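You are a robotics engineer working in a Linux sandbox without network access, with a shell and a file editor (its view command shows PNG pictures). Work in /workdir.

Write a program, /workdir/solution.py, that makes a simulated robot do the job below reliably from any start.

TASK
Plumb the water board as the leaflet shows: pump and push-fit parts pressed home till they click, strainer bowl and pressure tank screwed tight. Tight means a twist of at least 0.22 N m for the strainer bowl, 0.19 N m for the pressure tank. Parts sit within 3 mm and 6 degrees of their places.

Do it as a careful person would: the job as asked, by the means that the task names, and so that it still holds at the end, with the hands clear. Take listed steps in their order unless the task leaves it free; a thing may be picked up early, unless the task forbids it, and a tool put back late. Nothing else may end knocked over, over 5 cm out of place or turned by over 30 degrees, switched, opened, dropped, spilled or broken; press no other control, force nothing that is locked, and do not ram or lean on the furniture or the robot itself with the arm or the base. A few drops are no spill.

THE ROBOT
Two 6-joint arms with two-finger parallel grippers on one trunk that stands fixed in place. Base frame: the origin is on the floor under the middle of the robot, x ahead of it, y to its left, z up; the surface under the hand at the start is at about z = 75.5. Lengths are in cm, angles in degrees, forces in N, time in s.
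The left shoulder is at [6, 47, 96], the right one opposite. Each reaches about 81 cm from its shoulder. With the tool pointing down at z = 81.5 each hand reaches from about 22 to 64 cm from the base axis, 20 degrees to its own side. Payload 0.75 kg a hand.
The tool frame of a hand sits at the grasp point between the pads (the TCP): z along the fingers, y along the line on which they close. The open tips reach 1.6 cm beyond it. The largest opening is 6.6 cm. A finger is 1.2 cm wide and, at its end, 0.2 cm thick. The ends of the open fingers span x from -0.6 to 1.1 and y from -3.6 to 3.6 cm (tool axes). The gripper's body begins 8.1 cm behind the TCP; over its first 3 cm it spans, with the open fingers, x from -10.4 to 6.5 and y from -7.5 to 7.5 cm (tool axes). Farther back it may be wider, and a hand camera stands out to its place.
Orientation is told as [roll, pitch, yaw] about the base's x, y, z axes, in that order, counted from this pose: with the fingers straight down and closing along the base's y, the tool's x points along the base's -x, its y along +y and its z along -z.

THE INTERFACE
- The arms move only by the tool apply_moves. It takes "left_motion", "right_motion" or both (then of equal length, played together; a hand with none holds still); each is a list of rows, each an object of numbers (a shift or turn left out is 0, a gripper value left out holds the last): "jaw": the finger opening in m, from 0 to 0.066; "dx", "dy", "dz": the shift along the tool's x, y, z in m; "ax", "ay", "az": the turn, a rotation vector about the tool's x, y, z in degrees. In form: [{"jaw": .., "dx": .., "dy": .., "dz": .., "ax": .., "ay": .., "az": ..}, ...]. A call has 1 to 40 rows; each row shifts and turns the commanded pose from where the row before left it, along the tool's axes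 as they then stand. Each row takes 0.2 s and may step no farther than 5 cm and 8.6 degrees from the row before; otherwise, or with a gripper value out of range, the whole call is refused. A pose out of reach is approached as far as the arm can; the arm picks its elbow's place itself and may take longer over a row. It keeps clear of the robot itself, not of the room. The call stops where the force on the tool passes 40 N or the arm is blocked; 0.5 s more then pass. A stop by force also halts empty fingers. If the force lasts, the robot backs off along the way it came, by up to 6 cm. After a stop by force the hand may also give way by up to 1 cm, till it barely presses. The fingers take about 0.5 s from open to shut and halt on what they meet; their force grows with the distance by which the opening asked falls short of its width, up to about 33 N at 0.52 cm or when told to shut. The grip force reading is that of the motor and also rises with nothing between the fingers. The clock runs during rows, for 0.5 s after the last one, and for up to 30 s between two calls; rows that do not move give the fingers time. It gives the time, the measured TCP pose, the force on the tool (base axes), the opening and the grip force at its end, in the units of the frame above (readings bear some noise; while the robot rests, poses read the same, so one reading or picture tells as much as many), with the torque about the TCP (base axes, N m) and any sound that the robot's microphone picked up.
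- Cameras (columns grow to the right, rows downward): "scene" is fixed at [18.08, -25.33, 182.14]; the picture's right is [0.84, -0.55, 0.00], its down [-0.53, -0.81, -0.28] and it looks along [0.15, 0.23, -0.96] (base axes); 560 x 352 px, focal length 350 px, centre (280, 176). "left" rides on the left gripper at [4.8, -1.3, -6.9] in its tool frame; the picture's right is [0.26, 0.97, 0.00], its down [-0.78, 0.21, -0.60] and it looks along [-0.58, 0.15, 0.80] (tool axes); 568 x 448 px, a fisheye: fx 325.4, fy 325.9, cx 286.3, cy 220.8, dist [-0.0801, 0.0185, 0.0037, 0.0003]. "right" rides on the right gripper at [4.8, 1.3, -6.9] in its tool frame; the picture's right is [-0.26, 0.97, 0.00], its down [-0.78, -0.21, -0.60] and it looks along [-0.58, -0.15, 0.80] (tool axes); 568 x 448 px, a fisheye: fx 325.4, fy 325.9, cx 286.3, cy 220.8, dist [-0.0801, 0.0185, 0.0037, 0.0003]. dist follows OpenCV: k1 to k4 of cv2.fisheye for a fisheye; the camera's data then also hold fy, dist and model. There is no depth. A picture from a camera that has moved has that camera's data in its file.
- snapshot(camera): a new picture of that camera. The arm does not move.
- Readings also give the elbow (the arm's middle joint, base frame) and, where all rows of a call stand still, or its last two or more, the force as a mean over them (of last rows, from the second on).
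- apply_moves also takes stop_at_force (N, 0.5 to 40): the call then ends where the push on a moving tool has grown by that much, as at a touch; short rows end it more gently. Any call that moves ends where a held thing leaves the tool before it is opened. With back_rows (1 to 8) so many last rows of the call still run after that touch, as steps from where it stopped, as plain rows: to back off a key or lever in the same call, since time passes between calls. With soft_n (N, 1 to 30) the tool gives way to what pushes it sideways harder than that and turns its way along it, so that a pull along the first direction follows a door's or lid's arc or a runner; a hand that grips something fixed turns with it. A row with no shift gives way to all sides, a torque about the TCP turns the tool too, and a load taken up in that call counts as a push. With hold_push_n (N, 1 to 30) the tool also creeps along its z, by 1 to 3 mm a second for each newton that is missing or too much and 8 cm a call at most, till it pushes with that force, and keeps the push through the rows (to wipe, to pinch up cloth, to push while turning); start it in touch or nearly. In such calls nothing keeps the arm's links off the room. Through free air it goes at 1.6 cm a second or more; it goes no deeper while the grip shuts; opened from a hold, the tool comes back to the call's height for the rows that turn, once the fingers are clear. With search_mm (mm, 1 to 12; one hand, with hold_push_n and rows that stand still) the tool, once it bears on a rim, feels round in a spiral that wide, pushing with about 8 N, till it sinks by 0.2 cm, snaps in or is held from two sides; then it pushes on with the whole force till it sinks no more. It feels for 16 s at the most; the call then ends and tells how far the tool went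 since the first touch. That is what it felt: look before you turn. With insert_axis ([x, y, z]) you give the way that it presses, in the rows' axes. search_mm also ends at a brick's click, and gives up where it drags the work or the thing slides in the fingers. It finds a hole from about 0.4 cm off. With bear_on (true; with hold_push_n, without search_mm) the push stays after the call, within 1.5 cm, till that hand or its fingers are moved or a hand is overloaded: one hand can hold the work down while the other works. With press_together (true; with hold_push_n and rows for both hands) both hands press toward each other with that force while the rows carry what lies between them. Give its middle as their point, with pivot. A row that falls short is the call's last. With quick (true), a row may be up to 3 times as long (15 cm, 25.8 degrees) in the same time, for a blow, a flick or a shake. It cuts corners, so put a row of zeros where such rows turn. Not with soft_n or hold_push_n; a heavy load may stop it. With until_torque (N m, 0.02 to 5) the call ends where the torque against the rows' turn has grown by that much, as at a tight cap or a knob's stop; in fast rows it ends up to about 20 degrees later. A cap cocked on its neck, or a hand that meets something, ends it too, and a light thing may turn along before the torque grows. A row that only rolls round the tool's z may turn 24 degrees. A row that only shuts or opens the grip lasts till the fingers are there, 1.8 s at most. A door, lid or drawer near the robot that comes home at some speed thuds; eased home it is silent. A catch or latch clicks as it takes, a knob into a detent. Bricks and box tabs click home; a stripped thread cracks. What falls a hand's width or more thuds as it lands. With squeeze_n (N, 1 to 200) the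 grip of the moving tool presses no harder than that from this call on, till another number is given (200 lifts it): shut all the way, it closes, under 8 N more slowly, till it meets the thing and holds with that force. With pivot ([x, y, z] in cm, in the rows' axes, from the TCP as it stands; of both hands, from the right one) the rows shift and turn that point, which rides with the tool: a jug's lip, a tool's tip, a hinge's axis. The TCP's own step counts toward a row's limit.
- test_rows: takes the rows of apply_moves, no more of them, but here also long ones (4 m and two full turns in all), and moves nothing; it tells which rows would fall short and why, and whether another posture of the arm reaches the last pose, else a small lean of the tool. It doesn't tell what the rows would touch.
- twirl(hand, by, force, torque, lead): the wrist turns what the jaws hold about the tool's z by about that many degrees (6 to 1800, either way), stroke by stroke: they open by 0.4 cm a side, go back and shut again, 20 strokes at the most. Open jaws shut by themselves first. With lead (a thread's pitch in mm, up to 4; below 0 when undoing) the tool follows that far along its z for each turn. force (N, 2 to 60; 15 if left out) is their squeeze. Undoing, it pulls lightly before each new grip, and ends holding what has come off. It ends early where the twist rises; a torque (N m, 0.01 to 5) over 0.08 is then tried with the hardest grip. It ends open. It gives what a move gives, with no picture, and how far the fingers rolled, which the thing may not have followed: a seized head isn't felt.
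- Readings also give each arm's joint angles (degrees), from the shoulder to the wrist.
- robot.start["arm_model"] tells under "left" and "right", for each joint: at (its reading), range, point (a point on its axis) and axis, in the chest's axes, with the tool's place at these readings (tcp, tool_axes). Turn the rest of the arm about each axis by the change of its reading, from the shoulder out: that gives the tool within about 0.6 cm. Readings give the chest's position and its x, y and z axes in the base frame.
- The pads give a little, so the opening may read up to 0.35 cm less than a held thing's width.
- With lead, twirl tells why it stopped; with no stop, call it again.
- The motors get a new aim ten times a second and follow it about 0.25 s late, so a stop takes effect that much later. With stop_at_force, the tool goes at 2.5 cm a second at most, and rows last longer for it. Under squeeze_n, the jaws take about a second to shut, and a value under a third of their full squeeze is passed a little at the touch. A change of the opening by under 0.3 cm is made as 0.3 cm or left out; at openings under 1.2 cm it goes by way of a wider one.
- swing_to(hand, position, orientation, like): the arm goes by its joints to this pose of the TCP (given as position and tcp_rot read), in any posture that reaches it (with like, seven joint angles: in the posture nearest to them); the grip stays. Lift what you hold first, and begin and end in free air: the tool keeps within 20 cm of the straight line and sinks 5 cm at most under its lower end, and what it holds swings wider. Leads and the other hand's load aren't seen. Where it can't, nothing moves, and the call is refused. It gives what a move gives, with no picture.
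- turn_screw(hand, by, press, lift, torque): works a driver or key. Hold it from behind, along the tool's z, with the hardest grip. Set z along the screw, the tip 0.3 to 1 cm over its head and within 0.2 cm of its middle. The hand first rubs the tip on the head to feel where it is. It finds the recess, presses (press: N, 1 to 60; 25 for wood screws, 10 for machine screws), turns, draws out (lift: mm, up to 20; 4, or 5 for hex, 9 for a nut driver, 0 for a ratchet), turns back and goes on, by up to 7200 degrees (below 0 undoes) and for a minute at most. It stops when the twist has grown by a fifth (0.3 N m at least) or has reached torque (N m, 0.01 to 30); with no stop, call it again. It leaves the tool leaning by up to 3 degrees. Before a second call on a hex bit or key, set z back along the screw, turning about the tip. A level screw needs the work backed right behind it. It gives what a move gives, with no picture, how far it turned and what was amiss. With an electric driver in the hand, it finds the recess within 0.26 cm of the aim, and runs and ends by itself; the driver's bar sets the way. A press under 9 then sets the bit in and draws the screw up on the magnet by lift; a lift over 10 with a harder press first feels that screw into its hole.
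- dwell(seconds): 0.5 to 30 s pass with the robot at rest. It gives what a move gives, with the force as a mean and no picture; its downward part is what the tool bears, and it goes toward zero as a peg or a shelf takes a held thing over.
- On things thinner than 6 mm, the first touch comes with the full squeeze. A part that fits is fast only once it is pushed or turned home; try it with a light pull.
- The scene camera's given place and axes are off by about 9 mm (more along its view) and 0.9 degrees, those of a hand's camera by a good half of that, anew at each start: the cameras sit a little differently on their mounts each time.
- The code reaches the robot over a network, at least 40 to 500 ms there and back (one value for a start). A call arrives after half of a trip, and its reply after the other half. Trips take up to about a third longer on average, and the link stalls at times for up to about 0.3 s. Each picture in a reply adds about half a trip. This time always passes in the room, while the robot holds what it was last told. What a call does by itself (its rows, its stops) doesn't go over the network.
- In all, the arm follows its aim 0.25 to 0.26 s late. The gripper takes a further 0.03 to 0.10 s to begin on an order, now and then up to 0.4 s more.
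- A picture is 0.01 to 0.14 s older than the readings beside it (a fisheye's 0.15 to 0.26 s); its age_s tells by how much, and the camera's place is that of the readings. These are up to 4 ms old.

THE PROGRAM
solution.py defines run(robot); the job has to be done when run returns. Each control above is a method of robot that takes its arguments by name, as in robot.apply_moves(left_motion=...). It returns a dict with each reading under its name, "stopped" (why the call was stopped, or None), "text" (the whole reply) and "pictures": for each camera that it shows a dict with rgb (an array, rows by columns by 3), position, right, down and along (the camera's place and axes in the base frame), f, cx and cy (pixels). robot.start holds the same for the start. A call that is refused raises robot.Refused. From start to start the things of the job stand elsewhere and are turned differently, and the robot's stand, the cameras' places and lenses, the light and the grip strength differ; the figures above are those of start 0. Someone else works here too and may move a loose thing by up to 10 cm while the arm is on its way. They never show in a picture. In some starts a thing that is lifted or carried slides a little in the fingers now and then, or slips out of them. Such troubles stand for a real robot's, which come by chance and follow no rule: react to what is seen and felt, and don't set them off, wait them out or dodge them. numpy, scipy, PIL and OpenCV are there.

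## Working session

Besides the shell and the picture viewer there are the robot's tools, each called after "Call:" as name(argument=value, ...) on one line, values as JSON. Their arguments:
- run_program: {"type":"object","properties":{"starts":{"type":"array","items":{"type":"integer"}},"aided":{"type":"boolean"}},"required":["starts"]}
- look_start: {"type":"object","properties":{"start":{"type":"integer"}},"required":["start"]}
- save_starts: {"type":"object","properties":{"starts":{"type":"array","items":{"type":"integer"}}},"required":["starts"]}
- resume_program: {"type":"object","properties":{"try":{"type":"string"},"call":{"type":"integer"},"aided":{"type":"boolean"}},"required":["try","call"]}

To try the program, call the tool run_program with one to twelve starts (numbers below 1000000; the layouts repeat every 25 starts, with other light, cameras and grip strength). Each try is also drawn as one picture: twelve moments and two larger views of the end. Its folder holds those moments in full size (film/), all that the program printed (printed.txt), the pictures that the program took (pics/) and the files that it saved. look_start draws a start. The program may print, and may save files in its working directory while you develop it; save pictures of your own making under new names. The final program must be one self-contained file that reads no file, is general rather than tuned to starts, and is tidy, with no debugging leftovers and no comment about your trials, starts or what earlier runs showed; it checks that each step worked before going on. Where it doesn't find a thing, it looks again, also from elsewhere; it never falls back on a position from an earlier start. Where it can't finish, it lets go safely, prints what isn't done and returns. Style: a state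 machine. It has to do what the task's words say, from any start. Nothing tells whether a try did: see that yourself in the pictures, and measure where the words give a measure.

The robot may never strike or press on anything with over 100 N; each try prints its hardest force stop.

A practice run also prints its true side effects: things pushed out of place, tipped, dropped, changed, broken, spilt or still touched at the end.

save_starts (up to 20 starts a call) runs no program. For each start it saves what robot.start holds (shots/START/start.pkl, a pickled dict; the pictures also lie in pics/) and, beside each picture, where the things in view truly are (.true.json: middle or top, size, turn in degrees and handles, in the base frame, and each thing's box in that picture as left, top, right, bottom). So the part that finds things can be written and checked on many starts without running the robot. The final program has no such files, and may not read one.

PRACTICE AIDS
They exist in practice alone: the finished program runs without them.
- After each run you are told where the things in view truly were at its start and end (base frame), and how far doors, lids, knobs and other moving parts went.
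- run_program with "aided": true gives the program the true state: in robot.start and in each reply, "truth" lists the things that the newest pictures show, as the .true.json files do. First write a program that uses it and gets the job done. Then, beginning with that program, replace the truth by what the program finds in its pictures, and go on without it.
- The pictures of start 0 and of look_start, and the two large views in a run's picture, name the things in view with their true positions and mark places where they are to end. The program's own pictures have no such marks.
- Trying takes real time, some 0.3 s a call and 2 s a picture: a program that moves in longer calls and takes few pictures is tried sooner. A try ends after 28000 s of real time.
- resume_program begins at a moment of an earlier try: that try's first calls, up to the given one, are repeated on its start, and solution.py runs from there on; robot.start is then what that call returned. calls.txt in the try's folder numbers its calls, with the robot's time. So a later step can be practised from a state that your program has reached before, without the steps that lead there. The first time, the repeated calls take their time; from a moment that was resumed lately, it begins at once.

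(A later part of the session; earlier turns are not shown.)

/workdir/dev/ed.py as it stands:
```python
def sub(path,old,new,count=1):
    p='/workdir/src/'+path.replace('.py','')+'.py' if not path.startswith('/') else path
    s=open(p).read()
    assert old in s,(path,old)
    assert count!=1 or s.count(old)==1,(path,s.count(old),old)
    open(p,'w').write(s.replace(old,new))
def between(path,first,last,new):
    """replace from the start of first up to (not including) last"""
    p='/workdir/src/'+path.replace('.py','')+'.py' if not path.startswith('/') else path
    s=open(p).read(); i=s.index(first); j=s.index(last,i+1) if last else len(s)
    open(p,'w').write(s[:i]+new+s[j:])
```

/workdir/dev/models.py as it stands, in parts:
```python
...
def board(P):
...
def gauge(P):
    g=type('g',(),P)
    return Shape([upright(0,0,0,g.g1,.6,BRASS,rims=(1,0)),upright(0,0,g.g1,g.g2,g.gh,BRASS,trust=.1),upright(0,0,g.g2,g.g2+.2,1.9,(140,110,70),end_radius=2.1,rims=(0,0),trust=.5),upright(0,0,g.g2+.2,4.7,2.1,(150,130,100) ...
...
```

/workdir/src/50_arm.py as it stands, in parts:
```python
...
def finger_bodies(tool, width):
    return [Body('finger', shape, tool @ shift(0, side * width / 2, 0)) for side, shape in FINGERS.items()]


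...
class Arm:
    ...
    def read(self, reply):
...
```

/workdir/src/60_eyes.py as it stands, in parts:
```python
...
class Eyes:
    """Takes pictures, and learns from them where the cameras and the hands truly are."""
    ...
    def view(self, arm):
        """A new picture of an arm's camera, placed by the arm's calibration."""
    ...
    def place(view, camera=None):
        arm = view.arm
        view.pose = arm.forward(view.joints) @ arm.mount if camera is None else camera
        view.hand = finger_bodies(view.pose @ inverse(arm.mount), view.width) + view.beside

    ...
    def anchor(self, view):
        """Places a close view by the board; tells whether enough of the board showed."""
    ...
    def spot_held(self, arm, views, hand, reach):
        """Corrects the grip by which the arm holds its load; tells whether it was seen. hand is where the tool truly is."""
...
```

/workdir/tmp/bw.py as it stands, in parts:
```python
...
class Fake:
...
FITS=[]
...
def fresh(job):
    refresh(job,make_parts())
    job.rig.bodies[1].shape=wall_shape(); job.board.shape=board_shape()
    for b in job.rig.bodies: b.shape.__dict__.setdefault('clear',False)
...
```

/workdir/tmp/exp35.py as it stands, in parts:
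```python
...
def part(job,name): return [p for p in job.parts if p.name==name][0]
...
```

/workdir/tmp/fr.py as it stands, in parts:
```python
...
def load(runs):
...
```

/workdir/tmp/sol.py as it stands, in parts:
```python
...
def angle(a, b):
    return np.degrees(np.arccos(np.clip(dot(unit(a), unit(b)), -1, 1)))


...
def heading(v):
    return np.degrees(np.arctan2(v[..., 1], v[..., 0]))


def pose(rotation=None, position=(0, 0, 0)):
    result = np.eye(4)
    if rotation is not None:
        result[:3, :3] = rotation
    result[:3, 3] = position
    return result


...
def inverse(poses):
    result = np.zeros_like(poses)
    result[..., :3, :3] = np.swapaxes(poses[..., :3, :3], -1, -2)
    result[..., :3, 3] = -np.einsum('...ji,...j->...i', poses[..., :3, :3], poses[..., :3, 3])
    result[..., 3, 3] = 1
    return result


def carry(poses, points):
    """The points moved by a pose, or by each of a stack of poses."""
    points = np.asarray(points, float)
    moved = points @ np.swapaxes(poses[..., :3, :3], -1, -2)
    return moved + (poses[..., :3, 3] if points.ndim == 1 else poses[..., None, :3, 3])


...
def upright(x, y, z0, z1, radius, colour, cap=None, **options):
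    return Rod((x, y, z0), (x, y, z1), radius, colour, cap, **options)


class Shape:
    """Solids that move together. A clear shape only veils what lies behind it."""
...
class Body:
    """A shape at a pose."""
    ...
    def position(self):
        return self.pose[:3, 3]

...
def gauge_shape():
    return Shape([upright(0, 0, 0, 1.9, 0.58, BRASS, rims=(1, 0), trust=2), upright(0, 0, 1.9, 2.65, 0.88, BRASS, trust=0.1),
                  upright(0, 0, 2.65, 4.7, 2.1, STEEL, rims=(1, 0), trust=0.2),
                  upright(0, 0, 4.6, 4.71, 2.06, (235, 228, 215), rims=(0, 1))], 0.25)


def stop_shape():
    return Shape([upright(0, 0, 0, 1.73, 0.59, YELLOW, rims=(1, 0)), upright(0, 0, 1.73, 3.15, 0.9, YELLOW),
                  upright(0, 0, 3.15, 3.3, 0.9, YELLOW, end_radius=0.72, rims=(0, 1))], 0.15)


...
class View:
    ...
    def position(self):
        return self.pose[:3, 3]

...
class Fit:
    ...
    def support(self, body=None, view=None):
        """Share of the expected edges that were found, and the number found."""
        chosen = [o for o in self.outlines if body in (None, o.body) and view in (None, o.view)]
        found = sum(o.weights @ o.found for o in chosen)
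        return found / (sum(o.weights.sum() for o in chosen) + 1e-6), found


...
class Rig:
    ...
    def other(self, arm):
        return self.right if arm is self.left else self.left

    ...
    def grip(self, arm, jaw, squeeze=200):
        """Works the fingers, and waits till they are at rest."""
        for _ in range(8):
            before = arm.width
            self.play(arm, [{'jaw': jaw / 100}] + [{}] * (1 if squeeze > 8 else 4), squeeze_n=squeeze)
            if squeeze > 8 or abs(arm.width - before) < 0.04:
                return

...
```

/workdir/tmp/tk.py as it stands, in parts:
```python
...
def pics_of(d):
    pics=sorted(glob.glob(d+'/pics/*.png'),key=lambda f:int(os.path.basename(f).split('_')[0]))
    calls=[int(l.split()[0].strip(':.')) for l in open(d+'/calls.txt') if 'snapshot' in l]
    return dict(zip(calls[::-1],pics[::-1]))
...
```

```bash
cd /workdir && cat > tmp/gm.py <<'EOF'
import sys; sys.path.insert(0,'tmp')
from tk import *
def old():
    return Shape([upright(0, 0, 0, 1.9, 0.58, BRASS, rims=(1, 0), trust=2), upright(0, 0, 1.9, 2.65, 0.88, BRASS, trust=0.1),
                  upright(0, 0, 2.65, 4.7, 2.1, STEEL, rims=(1, 0), trust=0.2),
                  upright(0, 0, 4.6, 4.71, 2.06, (235, 228, 215), rims=(0, 1))], 0.25)
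def meas(d,n,calls,P,shape,rep=1):
    job=load(d[5:],n); fresh(job); job.part.shape=shape; F=job.rig.robot=Fake(d); arm=job.arm; other=job.rig.other(arm)
    V=[]
    for c in calls:
        F.q=[P[c]]; V.append(job.eyes.view(arm if arm.side in P[c] else other))
    V.sort(key=lambda v:v.arm is not arm)
    for v in V: v.beside=finger_bodies(job.rig.other(v.arm).tool,job.rig.other(v.arm).width)+[Body('palm',PALM,job.rig.other(v.arm).tool)]; Eyes.place(v)
    V=[v for v in V if job.eyes.anchor(v) or v.arm is arm]
    hand=V[0].pose@inverse(arm.mount); arm.grip=arm.grip@inverse(arm.bias)
    for _ in range(rep): job.eyes.spot_held(arm,V,hand,0.4)
    return job,hand@inverse(arm.grip),FITS[-1]
if __name__=='__main__':
  R=[]; ims=[]
  for d in sorted(glob.glob('runs/04[12]_start*')):
    P=pics_of(d); L=open(d+'/log.txt').read()
    for k,m in enumerate(re.finditer(r'(\d+) == dip gauge.*?\n *(\d+) spot [^\n]*?err=\[(.*?)\] tilt (\S+)/(\S+)',L,re.S)):
        if k not in (0,3,6): continue
        n,c=int(m[1]),int(m[2]); calls=[x for x in sorted(P) if n<x<=c]
        job,a,_=meas(d,n,calls,P,old()); tru=carry(a,2.35*Z)-np.array(m[3].split(),float)
        job,b,f=meas(d,n,calls,P,gauge_shape(),2)
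        base=np.r_[job.board.position[:2]-np.round(job.board.position[:2]/[1,5])*[1,5],0]; base[0]=job.board.position[0]-round((job.board.position[0]-3)/5)*5-3
        base=base+np.cross(Z,job.seat[:3,3]-job.board.position)*np.radians(heading(job.board.pose[:3,0]))
        e0,e1=carry(a,2.35*Z)-tru-base,carry(b,2.35*Z)-tru-base
        print(d[5:],k,'old',e0,'%.1f'%angle(a[:3,2],Z),'new',e1,'%.1f'%angle(b[:3,2],Z),'true',m[5],'foot moved',(b-a)[:3,3],'%.2f'%f.support()[0],flush=True); R.append((e0,e1))
  R=np.array(R); print(np.sqrt((R**2).mean(0)),R.mean(0))
EOF
python3 - <<'EOF'
import sys; sys.path.insert(0,'dev')
from ed import *
between('30_parts','def gauge_shape():','def stop_shape():','''def gauge_shape():
    return Shape([upright(0, 0, 0, 0.15, 0.45, BRASS, end_radius=0.58, rims=(1, 0)),
                  upright(0, 0, 0.15, 1.9, 0.58, BRASS, rims=(0, 0), trust=2), upright(0, 0, 1.9, 2.5, 0.85, BRASS, trust=0.1),
                  upright(0, 0, 2.5, 2.7, 1.9, STEEL, end_radius=2.1, rims=(0, 1), trust=0.2),
                  upright(0, 0, 2.7, 4.55, 2.1, STEEL, rims=(0, 1), trust=0.2),
                  upright(0, 0, 4.55, 4.69, 2.1, STEEL, end_radius=1.95, rims=(0, 0), trust=0.2),
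                  upright(0, 0, 4.6, 4.71, 1.9, (235, 228, 215), rims=(0, 1))], 0.25)


''')
EOF
timeout 550 python3 tmp/gm.py
```

```text
041_start10 0 old [ 0.14 -0.03  0.02] 1.3 new [ 0.13 -0.01  0.08] 1.6 true 1 foot moved [-0.02  0.03  0.06] 0.77
041_start12 0 old [ 0.05 -0.02  0.05] 1.3 new [0.04 0.02 0.02] 1.3 true 3 foot moved [-0.01  0.04 -0.03] 0.88
041_start13 0 old [0.05 0.07 0.09] 0.4 new [-0.05  0.09  0.12] 0.8 true 1 foot moved [-0.08 -0.02  0.03] 0.83
041_start13 3 old [0.17 0.02 0.05] 1.3 new [-0.11  0.02  0.12] 0.2 true 2 foot moved [-0.27 -0.05  0.07] 0.69
041_start13 6 old [0.14 0.   0.01] 0.3 new [-0.01  0.01  0.06] 0.8 true 1 foot moved [-0.12 -0.02  0.05] 0.70
041_start14 0 old [0.11 0.05 0.02] 2.0 new [ 0.05  0.04 -0.03] 2.1 true 2 foot moved [-0.09  0.01 -0.05] 0.91
041_start15 0 old [-0.02  0.08  0.08] 0.3 new [-0.03  0.1   0.01] 0.5 true 2 foot moved [-0.02  0.02 -0.07] 0.81
041_start16 0 old [0.03 0.01 0.08] 0.9 new [-0.08  0.05  0.13] 0.5 true 1 foot moved [-0.09  0.01  0.05] 0.84
041_start16 3 old [0.16 0.01 0.07] 0.3 new [0.04 0.04 0.11] 1.5 true 1 foot moved [-0.07 -0.    0.04] 0.68
041_start16 6 old [0.04 0.01 0.09] 1.6 new [-0.11  0.02  0.16] 0.7 true 1 foot moved [-0.09 -0.01  0.07] 0.67
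041_start18 0 old [ 0.09 -0.17 -0.03] 1.2 new [ 0.07 -0.11  0.1 ] 4.2 true 1 foot moved [ 0.08 -0.03  0.14] 0.76
041_start19 0 old [ 0.12  0.05 -0.07] 2.0 new [ 0.12  0.05 -0.07] 2.1 true 3 foot moved [ 0.02  0.01 -0.  ] 0.94
041_start20 0 old [ 0.04 -0.01  0.  ] 0.4 new [ 0.05  0.03 -0.02] 1.1 true 0 foot moved [-0.05  0.04 -0.02] 0.79
041_start21 0 old [ 0.22 -0.22 -0.08] 1.2 new [ 0.11 -0.16  0.05] 1.2 true 1 foot moved [-0.03  0.02  0.13] 0.85
041_start22 0 old [ 0.12 -0.09  0.02] 0.3 new [0.06 0.01 0.08] 0.8 true 1 foot moved [-0.08  0.06  0.06] 0.76
042_start100 0 old [ 0.07  0.05 -0.06] 2.9 new [ 0.01  0.02 -0.11] 3.4 true 5 foot moved [-0.14 -0.   -0.05] 0.91
042_start101 0 old [0.02 0.05 0.16] 1.6 new [-0.08  0.07  0.15] 1.8 true 1 foot moved [-0.09  0.01 -0.01] 0.87
042_start102 0 old [-0.04 -0.03  0.24] 2.2 new [-0.05  0.1   0.3 ] 2.1 true 3 foot moved [-0.16  0.23  0.06] 0.76
042_start103 0 old [-0.01  0.02  0.06] 3.3 new [ 0.06 -0.09  0.04] 2.3 true 2 foot moved [ 0.02 -0.05 -0.02] 0.87
042_start104 0 old [-0.03  0.08  0.11] 2.8 new [-0.03  0.06  0.04] 1.2 true 1 foot moved [-0.02  0.04 -0.07] 0.85
042_start105 0 old [-0.03 -0.03  0.04] 2.9 new [-0.03 -0.03  0.01] 1.0 true 2 foot moved [ 0.07 -0.05 -0.03] 0.87
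042_start105 3 old [-0.03 -0.09 -0.05] 0.5 new [-0.04 -0.08 -0.05] 1.5 true 0 foot moved [ 0.04 -0.03  0.  ] 0.88
042_start105 6 old [ 0.07 -0.14 -0.06] 0.3 new [-0.01 -0.07 -0.03] 0.7 true 2 foot moved [-0.06  0.05  0.03] 0.89
042_start106 0 old [-0.01  0.07 -0.02] 0.7 new [-0.06  0.1   0.06] 0.8 true 3 foot moved [-0.   -0.02  0.08] 0.74
042_start107 0 old [-0.02 -0.01  0.06] 1.1 new [-0.03  0.03  0.03] 0.7 true 1 foot moved [-0.03  0.04 -0.03] 0.85
042_start108 0 old [ 0.07 -0.06 -0.02] 1.2 new [ 0.03  0.02 -0.01] 1.2 true 2 foot moved [-0.06  0.03  0.01] 0.80
042_start109 0 old [-0.03 -0.02  0.1 ] 0.4 new [-0.02 -0.03  0.05] 1.2 true 1 foot moved [-0.03  0.03 -0.05] 0.93
042_start111 0 old [0.06 0.04 0.12] 0.5 new [-0.06  0.07  0.12] 0.5 true 1 foot moved [-0.1   0.02  0.  ] 0.86
042_start123 0 old [0.04 0.05 0.21] 0.5 new [-0.08  0.06  0.21] 1.0 true 0 foot moved [-0.1   0.01  0.  ] 0.88
[[0.09 0.07 0.09]
 [0.07 0.07 0.11]] [[ 0.06 -0.01  0.04]
 [-0.    0.01  0.06]]
```

```bash
cd /workdir && for a in "103 stop" "103 gauge" "111 long" "106 long" "102 long" "101 green.riser"; do set -- $a; echo "-- $a"; awk "/== align $2/{f=1} /== (press|done)/{if(f)exit} f" runs/042_start$1/log.txt | grep -E " (over|dipped|spot) " | sed -E 's/ T=.*//; s/share.*err/err/; s/ +/ /g' | awk '{if($2=="dipped"){l=$0}else{if(l)print l; l=""; print}} END{print l}' | cut -c1-100; done
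```

```text
-- 103 stop
 522 spot err=[-0.06 0.46 -0.11] tilt 0.6/1
 526 spot err=[-0.12 0.42 -0.04] tilt 0.3/1
 530 over 1 h=1.87 xy=[0.04 -0.03] tilt=[-0.17 0.30 0.01] F=[-7.70 -2.10 2.10]
 536 dipped h=1.75 xy=[0.22 0.02] tilt=[-0.00 -0.45 -0.16] F=[6.30 0.00 14.70]
 542 spot err=[-0.13 0.45 -0.08] tilt 0.7/1
 544 over 2 h=1.94 xy=[0.06 0.03] tilt=[0.01 0.10 -0.06] F=[-10.70 -2.90 0.60]
 551 dipped h=1.52 xy=[-0.03 0.07] tilt=[0.12 0.11 -0.03] F=[-3.40 0.30 14.00]
 558 spot err=[-0.07 0.44 -0.07] tilt 0.5/1
 561 over 3 h=1.98 xy=[0.03 0.01] tilt=[0.05 0.30 -0.12] F=[-12.90 -2.30 -0.10]
 569 dipped h=1.58 xy=[0.07 0.09] tilt=[0.30 0.04 -0.12] F=[1.30 -0.70 15.90]
 575 spot err=[-0.15 0.46 -0.05] tilt 0.5/2
 581 over 4 h=2.09 xy=[0.07 0.17] tilt=[0.04 0.13 -0.06] F=[-15.10 -4.30 0.50]
 587 dipped h=0.65 xy=[-0.12 0.05] tilt=[-0.20 0.15 0.14] F=[16.60 3.50 -0.60]
-- 103 gauge
 610 spot err=[-0.15 0.28 0.00] tilt 1.2/2
 613 spot err=[-0.23 0.43 0.06] tilt 3.3/2
 617 over 1 h=2.16 xy=[0.10 0.12] tilt=[0.16 -0.07 0.09] F=[-9.50 -5.80 1.30]
 624 dipped h=1.78 xy=[0.06 0.05] tilt=[0.20 -0.12 -0.13] F=[-1.70 -1.70 12.00]
 630 spot err=[-0.32 0.58 0.11] tilt 1.8/3
 633 over 2 h=2.19 xy=[0.10 0.12] tilt=[0.31 -0.02 -0.11] F=[13.90 10.30 -3.80]
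 639 dipped h=0.42 xy=[-0.07 -0.01] tilt=[-0.18 0.29 -0.26] F=[11.70 7.90 -5.40]
-- 111 long
 289 spot err=[0.02 -0.20 0.04] tilt 3.0/2
 289 spot err=[0.02 -0.20 0.04] tilt 3.0/2
 289 spot err=[0.02 -0.20 0.04] tilt 3.0/2
 294 spot err=[0.08 -0.20 0.04] tilt 0.3/1
 294 spot err=[0.08 -0.20 0.04] tilt 0.3/1
 294 spot err=[0.08 -0.20 0.04] tilt 0.3/1
 295 over 1 h=2.15 xy=[0.10 0.05] tilt=[-0.17 -0.11 0.24] F=[-10.80 -16.00 1.80]
 302 dipped h=1.88 xy=[0.23 0.17] tilt=[0.27 -0.36 -0.01] F=[5.20 5.70 11.10]
 308 spot err=[0.02 -0.14 0.04] tilt 3.2/4
 310 over 2 h=2.09 xy=[0.11 0.07] tilt=[-0.23 -0.02 -0.08] F=[-11.80 -16.50 0.40]
 317 dipped h=1.85 xy=[0.16 0.16] tilt=[0.19 -0.26 0.04] F=[1.70 0.80 11.80]
 322 spot err=[0.05 -0.28 0.04] tilt 0.7/2
 322 spot err=[0.05 -0.29 0.05] tilt 0.7/2
 322 spot err=[0.05 -0.29 0.04] tilt 0.7/2
 323 over 3 h=2.08 xy=[0.03 0.06] tilt=[0.27 0.33 -0.20] F=[-11.10 -14.90 2.10]
 329 dipped h=1.89 xy=[0.08 0.12] tilt=[0.38 0.11 -0.04] F=[4.10 4.40 12.50]
 334 spot err=[0.08 -0.18 -0.00] tilt 1.1/2
 334 spot err=[0.08 -0.18 -0.00] tilt 1.1/2
 334 spot err=[0.08 -0.18 -0.00] tilt 1.1/2
 338 over 4 h=2.01 xy=[-0.00 0.10] tilt=[-0.11 -0.12 -0.02] F=[-7.70 -11.90 0.80]
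 342 dipped h=0.56 xy=[-0.15 -0.07] tilt=[-0.36 0.12 0.06] F=[4.00 4.90 4.90]
 344 spot err=[0.07 -0.22 0.09] tilt 0.4/1
 344 spot err=[0.07 -0.22 0.09] tilt 0.4/1
 344 spot err=[0.07 -0.22 0.09] tilt 0.4/1

-- 106 long
 281 spot err=[0.28 -0.07 -0.04] tilt 3.6/3
 281 spot err=[0.27 -0.08 -0.07] tilt 4.3/3
 281 spot err=[0.26 -0.09 -0.08] tilt 4.6/3
 286 spot err=[0.30 -0.08 -0.04] tilt 0.5/1
 286 spot err=[0.31 -0.08 -0.05] tilt 0.3/1
 286 spot err=[0.30 -0.09 -0.05] tilt 0.5/1
 288 over 1 h=1.88 xy=[-0.02 0.05] tilt=[-0.37 -0.09 -0.08] F=[3.50 5.90 2.70]
 295 dipped h=1.30 xy=[0.33 -0.30] tilt=[-0.63 0.03 -0.40] F=[1.00 -4.70 10.50]
 302 spot err=[0.28 -0.10 0.02] tilt 2.0/3
 304 over 2 h=1.98 xy=[0.06 0.12] tilt=[-0.09 -0.00 -0.32] F=[1.40 2.70 2.80]
 310 dipped h=1.23 xy=[0.32 -0.33] tilt=[-0.39 0.56 -0.54] F=[-1.30 -9.40 14.80]
 317 spot err=[0.27 -0.02 -0.07] tilt 1.5/1
 317 spot err=[0.27 -0.02 -0.07] tilt 1.6/1
 317 spot err=[0.27 -0.02 -0.07] tilt 1.6/1
 323 over 3 h=2.04 xy=[0.06 0.01] tilt=[-0.40 0.28 0.05] F=[-9.10 -17.10 1.20]
 326 dipped h=0.92 xy=[0.14 -0.10] tilt=[-0.32 -0.02 -0.09] F=[4.00 3.90 4.80]
 328 spot err=[0.26 -0.06 0.05] tilt 0.5/0

-- 102 long
 347 spot err=[-0.11 0.13 0.01] tilt 1.0/0
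 347 spot err=[-0.11 0.13 0.01] tilt 1.0/0
 347 spot err=[-0.11 0.13 0.01] tilt 1.0/0
 352 spot err=[-0.13 0.07 0.04] tilt 0.7/0
 357 over 1 h=2.13 xy=[0.03 0.11] tilt=[-0.12 0.25 -0.14] F=[-11.50 -15.50 0.50]
 364 dipped h=1.77 xy=[0.18 0.20] tilt=[0.50 -0.21 0.10] F=[5.40 4.50 13.00]
 370 spot err=[-0.13 0.13 0.02] tilt 2.1/1
 370 spot err=[-0.13 0.13 0.02] tilt 2.0/1
 370 spot err=[-0.13 0.12 0.02] tilt 2.1/1
 374 over 2 h=2.13 xy=[0.04 0.07] tilt=[0.34 -0.22 0.16] F=[3.60 5.70 -6.30]
 380 dipped h=1.80 xy=[-0.01 0.05] tilt=[0.11 -0.24 0.09] F=[1.70 2.70 11.10]
 386 spot err=[-0.13 0.12 0.07] tilt 1.1/1
 388 over 3 h=2.05 xy=[0.03 0.07] tilt=[0.06 0.01 0.29] F=[-6.60 -6.90 1.80]
 393 dipped h=0.62 xy=[-0.18 -0.57] tilt=[-1.13 0.99 -0.41] F=[4.10 3.80 4.10]
 395 spot err=[0.05 0.23 0.98] tilt 1.7/5
 396 dipped h=1.19 xy=[0.06 -0.12] tilt=[0.39 0.19 -0.36] F=[5.50 4.40 9.10]
 398 spot err=[-0.17 0.13 0.08] tilt 1.8/3

-- 101 green.riser
 575 spot err=[-0.04 -0.01 0.11] tilt 1.7/1
 580 spot err=[-0.06 -0.05 -0.10] tilt 0.3/1
 586 over 1 h=2.05 xy=[0.07 0.03] tilt=[0.18 0.02 0.08] F=[-13.70 10.40 3.00]
 594 dipped h=1.51 xy=[0.10 -0.12] tilt=[-0.25 -0.13 0.21] F=[10.50 -7.70 15.40]
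 600 spot err=[-0.06 0.00 0.00] tilt 0.7/3
 606 over 2 h=1.90 xy=[-0.11 0.08] tilt=[0.30 0.69 -0.12] F=[-17.10 11.30 1.20]
 613 dipped h=0.18 xy=[-0.07 0.10] tilt=[0.34 0.42 0.02] F=[5.70 -3.60 8.40]
```

```bash
cd /workdir && python3 tmp/w.py 042 102 210 250 'anchor|sink' | cut -c1-175 | head -24; echo; python3 tmp/w.py 042 106 198 235 'anchor|sink|settle' | cut -c1-175 | head -20; echo; python3 tmp/w.py 042 111 452 490 'anchor|sink|settle' | cut -c1-175 | head -18; echo; python3 tmp/w.py 042 123 405 436 'anchor|sink|settle' | cut -c1-175 | head -14
```

```text
211 tried .10 h=.37 [-.01 -.00] t-.1,.2 F-5,2,7 Tz0.94 w=4.48
211 == done bowl
213 == choose bowl
213 == pick short link
213 take right h(0, 3.75, .7) d1.16 u1 r0.6 at=[70.33 -12.19 75.03] tilt=89.90
216 spot .83 n=88 ste=.1,-.0,.1,-.2,.1,.1 pic=52 err=[-.24 .21 .12] tilt 89.9/90
218 spot .80 n=90 ste=-.2,-.2,-.1,-.1,-.0,-.0 pic=53 err=[-.33 .17 .10] tilt 90.1/90
218 settle miss=[.37 .03 -1.16] tilt=.27 str=-.2,1.9,-.7,.5,-.2,-.6 tri=.0,.0,.0,.0,.0,.0
219 settle miss=[-.02 .29 -.13] tilt=.38 str=.0,1.6,-.7,-.2,-.1,.1 tri=.1,.1,-.2,-.1,.1,.1
220 settle miss=[.07 -.20 -.16] tilt=.44 str=-.0,1.5,-.3,.3,.3,-.1 tri=-.0,.2,-.2,.0,.1,.0
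221 settle miss=[.03 -.08 -.16] tilt=.37 str=-.2,1.5,-.4,-.0,.3,.2 tri=-.0,.2,-.2,.0,.1,.2
222 creep mark=3.27 miss=[.05 -.05 .00] F-16,-6,6 lag=1.09
223 creep mark=2.37 miss=[.08 .01 .04] F-16,-6,7 lag=1.09
224 creep mark=1.47 miss=[-.00 -.12 .10] F-19,-6,6 lag=1.09
225 creep mark=.57 miss=[.05 .02 -.01] F-19,-7,8 lag=1.09
226 creep mark=0 miss=[.02 .05 -.00] F-20,-6,6 lag=1.09
226 settle miss=[.02 .05 -.00] tilt=.16 str=.1,1.4,-.2,.1,.1,.0 tri=-.1,.1,-.1,.3,.0,-.1
227 TROUBLE right arm stopped in row 1 (right hand): force on tool passed its limit at 40 N
227 == recover short link
233 == locate short link
243 located [70.33 -11.63 75.03]
243 == pick short link
243 take right h(0, 3.75, 3.2) d2.42 u2 r0.5 at=[70.33 -11.63 75.03] tilt=89.85
245 spot .88 n=103 ste=.1,.1,.2,-.1,.0,.0 pic=54 err=[-.32 .19 .05] tilt 89.8/90

199 tried .10 h=.39 [.01 -.00] t-.6,.5 F1,-4,11 Tz0.79 w=4.59
199 == done bowl
201 == choose bowl
201 == pick short link
201 take right h(0, 0, 4.05) d1.16 u0 r0 at=[57.64 -13.32 76.91] tilt=.05
204 spot .79 n=83 ste=.1,.2,.1,-.1,.0,-.1 pic=51 err=[.23 -.01 -.11] tilt .2/0
206 spot .73 n=84 ste=.1,.3,.6,-.0,-.1,.0 pic=52 err=[.21 -.06 -.11] tilt .5/0
210 creep mark=1.68 miss=[.08 .08 -.04] F-8,-7,7 lag=.43
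211 creep mark=.88 miss=[.03 .07 .02] F-10,-7,5 lag=.43
212 creep mark=0 miss=[.05 -.01 -.02] F-10,-8,6 lag=.43
213 gripped miss=[.22 .20 -.20 .01 -.06 .02] width=1.63 wanted=1.16 lean=41.41 tilt=41.06 q=37.5,45.5,84.8,-52.3,16.6,-62.1
213 TROUBLE fingers missed short link
213 == recover short link
220 == locate short link
230 located [57.71 -13.26 76.91]
230 == pick short link
230 take right h(0, 0, 4.05) d1.16 u0 r0 at=[57.71 -13.26 76.91] tilt=.08
232 spot .75 n=80 ste=-.2,-.2,.2,.1,-.0,-.1 pic=53 err=[.32 -.18 -.16] tilt .2/0
234 spot .67 n=80 ste=-.2,.1,-.1,-.0,-.0,.0 pic=54 err=[.31 -.20 -.16] tilt .3/0

453 tried .37 h=.37 [.24 .05] t-.3,-1.7 F22,8,0 Tz1.26 w=5.46
453 == done tank
455 == choose tank
455 == pick stop
455 take left h(0, 0, .7) d1.18 u1 r0 at=[71.12 46.62 74.90] tilt=90.01
458 spot .76 n=26 ste=.1,.1,-1.0,.1,-.3,-.2 pic=120 err=[.27 -.34 -.21] tilt 90.1/90
460 spot .83 n=33 ste=.1,.1,-.3,-.1,.0,.1 pic=121 err=[.18 -.31 -.11] tilt 90.2/90
463 creep mark=1.69 miss=[.05 .05 -.02] F-16,-2,6 lag=.73
464 creep mark=.81 miss=[.12 -.06 .10] F-18,-2,6 lag=.73
465 creep mark=0 miss=[-.04 -.14 -.01] F-20,-3,6 lag=.73
467 gripped miss=[.18 -.21 .05 -.00 .06 .00] width=1.65 wanted=1.18 lean=130.00 tilt=39.81 q=-8.6,58.6,62.3,45.5,40.4,-85.3
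467 TROUBLE fingers missed stop
467 == recover stop
474 == locate stop
484 located [70.79 46.31 74.90]
484 == pick stop
484 take left h(0, 0, .7) d1.18 u1 r0 at=[70.79 46.31 74.90] tilt=90.01
486 spot .71 n=32 ste=.0,.0,-.1,-.1,-.1,-.1 pic=122 err=[.03 -.33 -.15] tilt 90.1/90

407 tried .35 h=.32 [.27 -.06] t-.9,-1.2 F-18,-14,10 Tz0.75 w=5.50
408 tried .35 h=.31 [.47 -.06] t-1.4,-1.9 F-10,-10,7 Tz1.32 w=5.46
408 == done tank
410 == choose tank
410 == pick stop
410 take left h(0, 0, .7) d1.18 u1 r0.0 at=[58.53 22.63 74.90] tilt=90.02
413 spot .93 n=43 ste=-.0,.0,.1,-.0,-.0,-.2 pic=95 err=[.80 .25 -.22] tilt 90.1/90
415 spot .92 n=50 ste=-.1,.1,-.1,-.0,.1,.1 pic=96 err=[.77 .30 -.16] tilt 90.1/90
417 creep mark=1.86 miss=[-.03 .02 -.07] F-12,5,4 lag=.71
418 creep mark=1.01 miss=[-.14 .05 -.06] F-13,7,3 lag=.71
419 creep mark=.11 miss=[-.11 .18 -.56] F-18,8,10 lag=.71
420 creep mark=-.04 miss=[-.14 .19 -.69] F-22,9,13 lag=.71
420 TROUBLE fingers met something at stop
420 == recover stop
```

```bash
cd /workdir && ls src dev && wc -l src/* && cat dev/build.py && cat solution.py
```

```text
dev:
P.json
S.py
__pycache__
build.py
dims.py
ed.py
exp.py
exp1.py
exp2.py
exp3.py
exp_full.py
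geo.py
lib0.py
models.py
tru.py
wrap.py

src:
00_head.py
05_trace.py
10_math.py
20_solids.py
30_parts.py
35_jobs.py
40_fit.py
50_arm.py
55_rig.py
60_eyes.py
62_find.py
65_plan.py
70_job.py
    23 src/00_head.py
     2 src/05_trace.py
   121 src/10_math.py
   201 src/20_solids.py
   154 src/30_parts.py
   154 src/35_jobs.py
   209 src/40_fit.py
   211 src/50_arm.py
   273 src/55_rig.py
   225 src/60_eyes.py
   203 src/62_find.py
   326 src/65_plan.py
   608 src/70_job.py
  2710 total
import glob,sys,os,ast
def text(): return '\n\n'.join(open(f).read().rstrip('\n')+'\n' for f in sorted(glob.glob('/workdir/src/*.py')))
def tidy():
    src='\n\n'.join(open(f).read().rstrip('\n')+'\n' for f in sorted(glob.glob('/workdir/src/*.py')) if '05_trace' not in f)
    lines=src.split('\n'); drop=set()
    for node in ast.walk(ast.parse(src)):
        if isinstance(node,ast.Expr) and isinstance(node.value,ast.Call):
            f=node.value.func
            if isinstance(f,ast.Name) and f.id=='trace' or isinstance(f,ast.Attribute) and f.attr=='show':
                drop|=set(range(node.lineno-1,node.end_lineno))
        if isinstance(node,ast.FunctionDef) and node.name=='show':
            drop|=set(range(node.lineno-1,node.end_lineno+1))
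    out='\n'.join(l for k,l in enumerate(lines) if k not in drop)
    tree=ast.parse(out)
    # unused locals
    for fn in ast.walk(tree):
        if isinstance(fn,ast.FunctionDef):
            st={n.id for n in ast.walk(fn) if isinstance(n,ast.Name) and isinstance(n.ctx,ast.Store)}|{a.arg for a in fn.args.args}
            ld={n.id for n in ast.walk(fn) if isinstance(n,ast.Name) and isinstance(n.ctx,ast.Load)}
            if un:=st-ld-{'_','self'}: print('unused',fn.name,un)
    names={n.id for n in ast.walk(tree) if isinstance(n,ast.Name) and isinstance(n.ctx,ast.Load)}|{n.attr for n in ast.walk(tree) if isinstance(n,ast.Attribute) and isinstance(n.ctx,ast.Load)}
    defs={n.name for n in ast.walk(tree) if isinstance(n,(ast.FunctionDef,ast.ClassDef))}|{n.attr for n in ast.walk(tree) if isinstance(n,ast.Attribute) and isinstance(n.ctx,ast.Store)}|{t.id for n in tree.body if isinstance(n,ast.Assign) for t in ast.walk(n) if isinstance(t,ast.Name)}
    print('never used:',sorted(defs-names-{'run','__init__','__len__'}))
    print(len(out.split('\n')),'lines; longest',max(map(len,out.split('\n'))))
    return out
if __name__=='__main__': open(sys.argv[1] if len(sys.argv)>1 else '/workdir/solution.py','w').write(tidy())
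import sys; sys.path.insert(0,'/workdir/dev')
from exp import run
```

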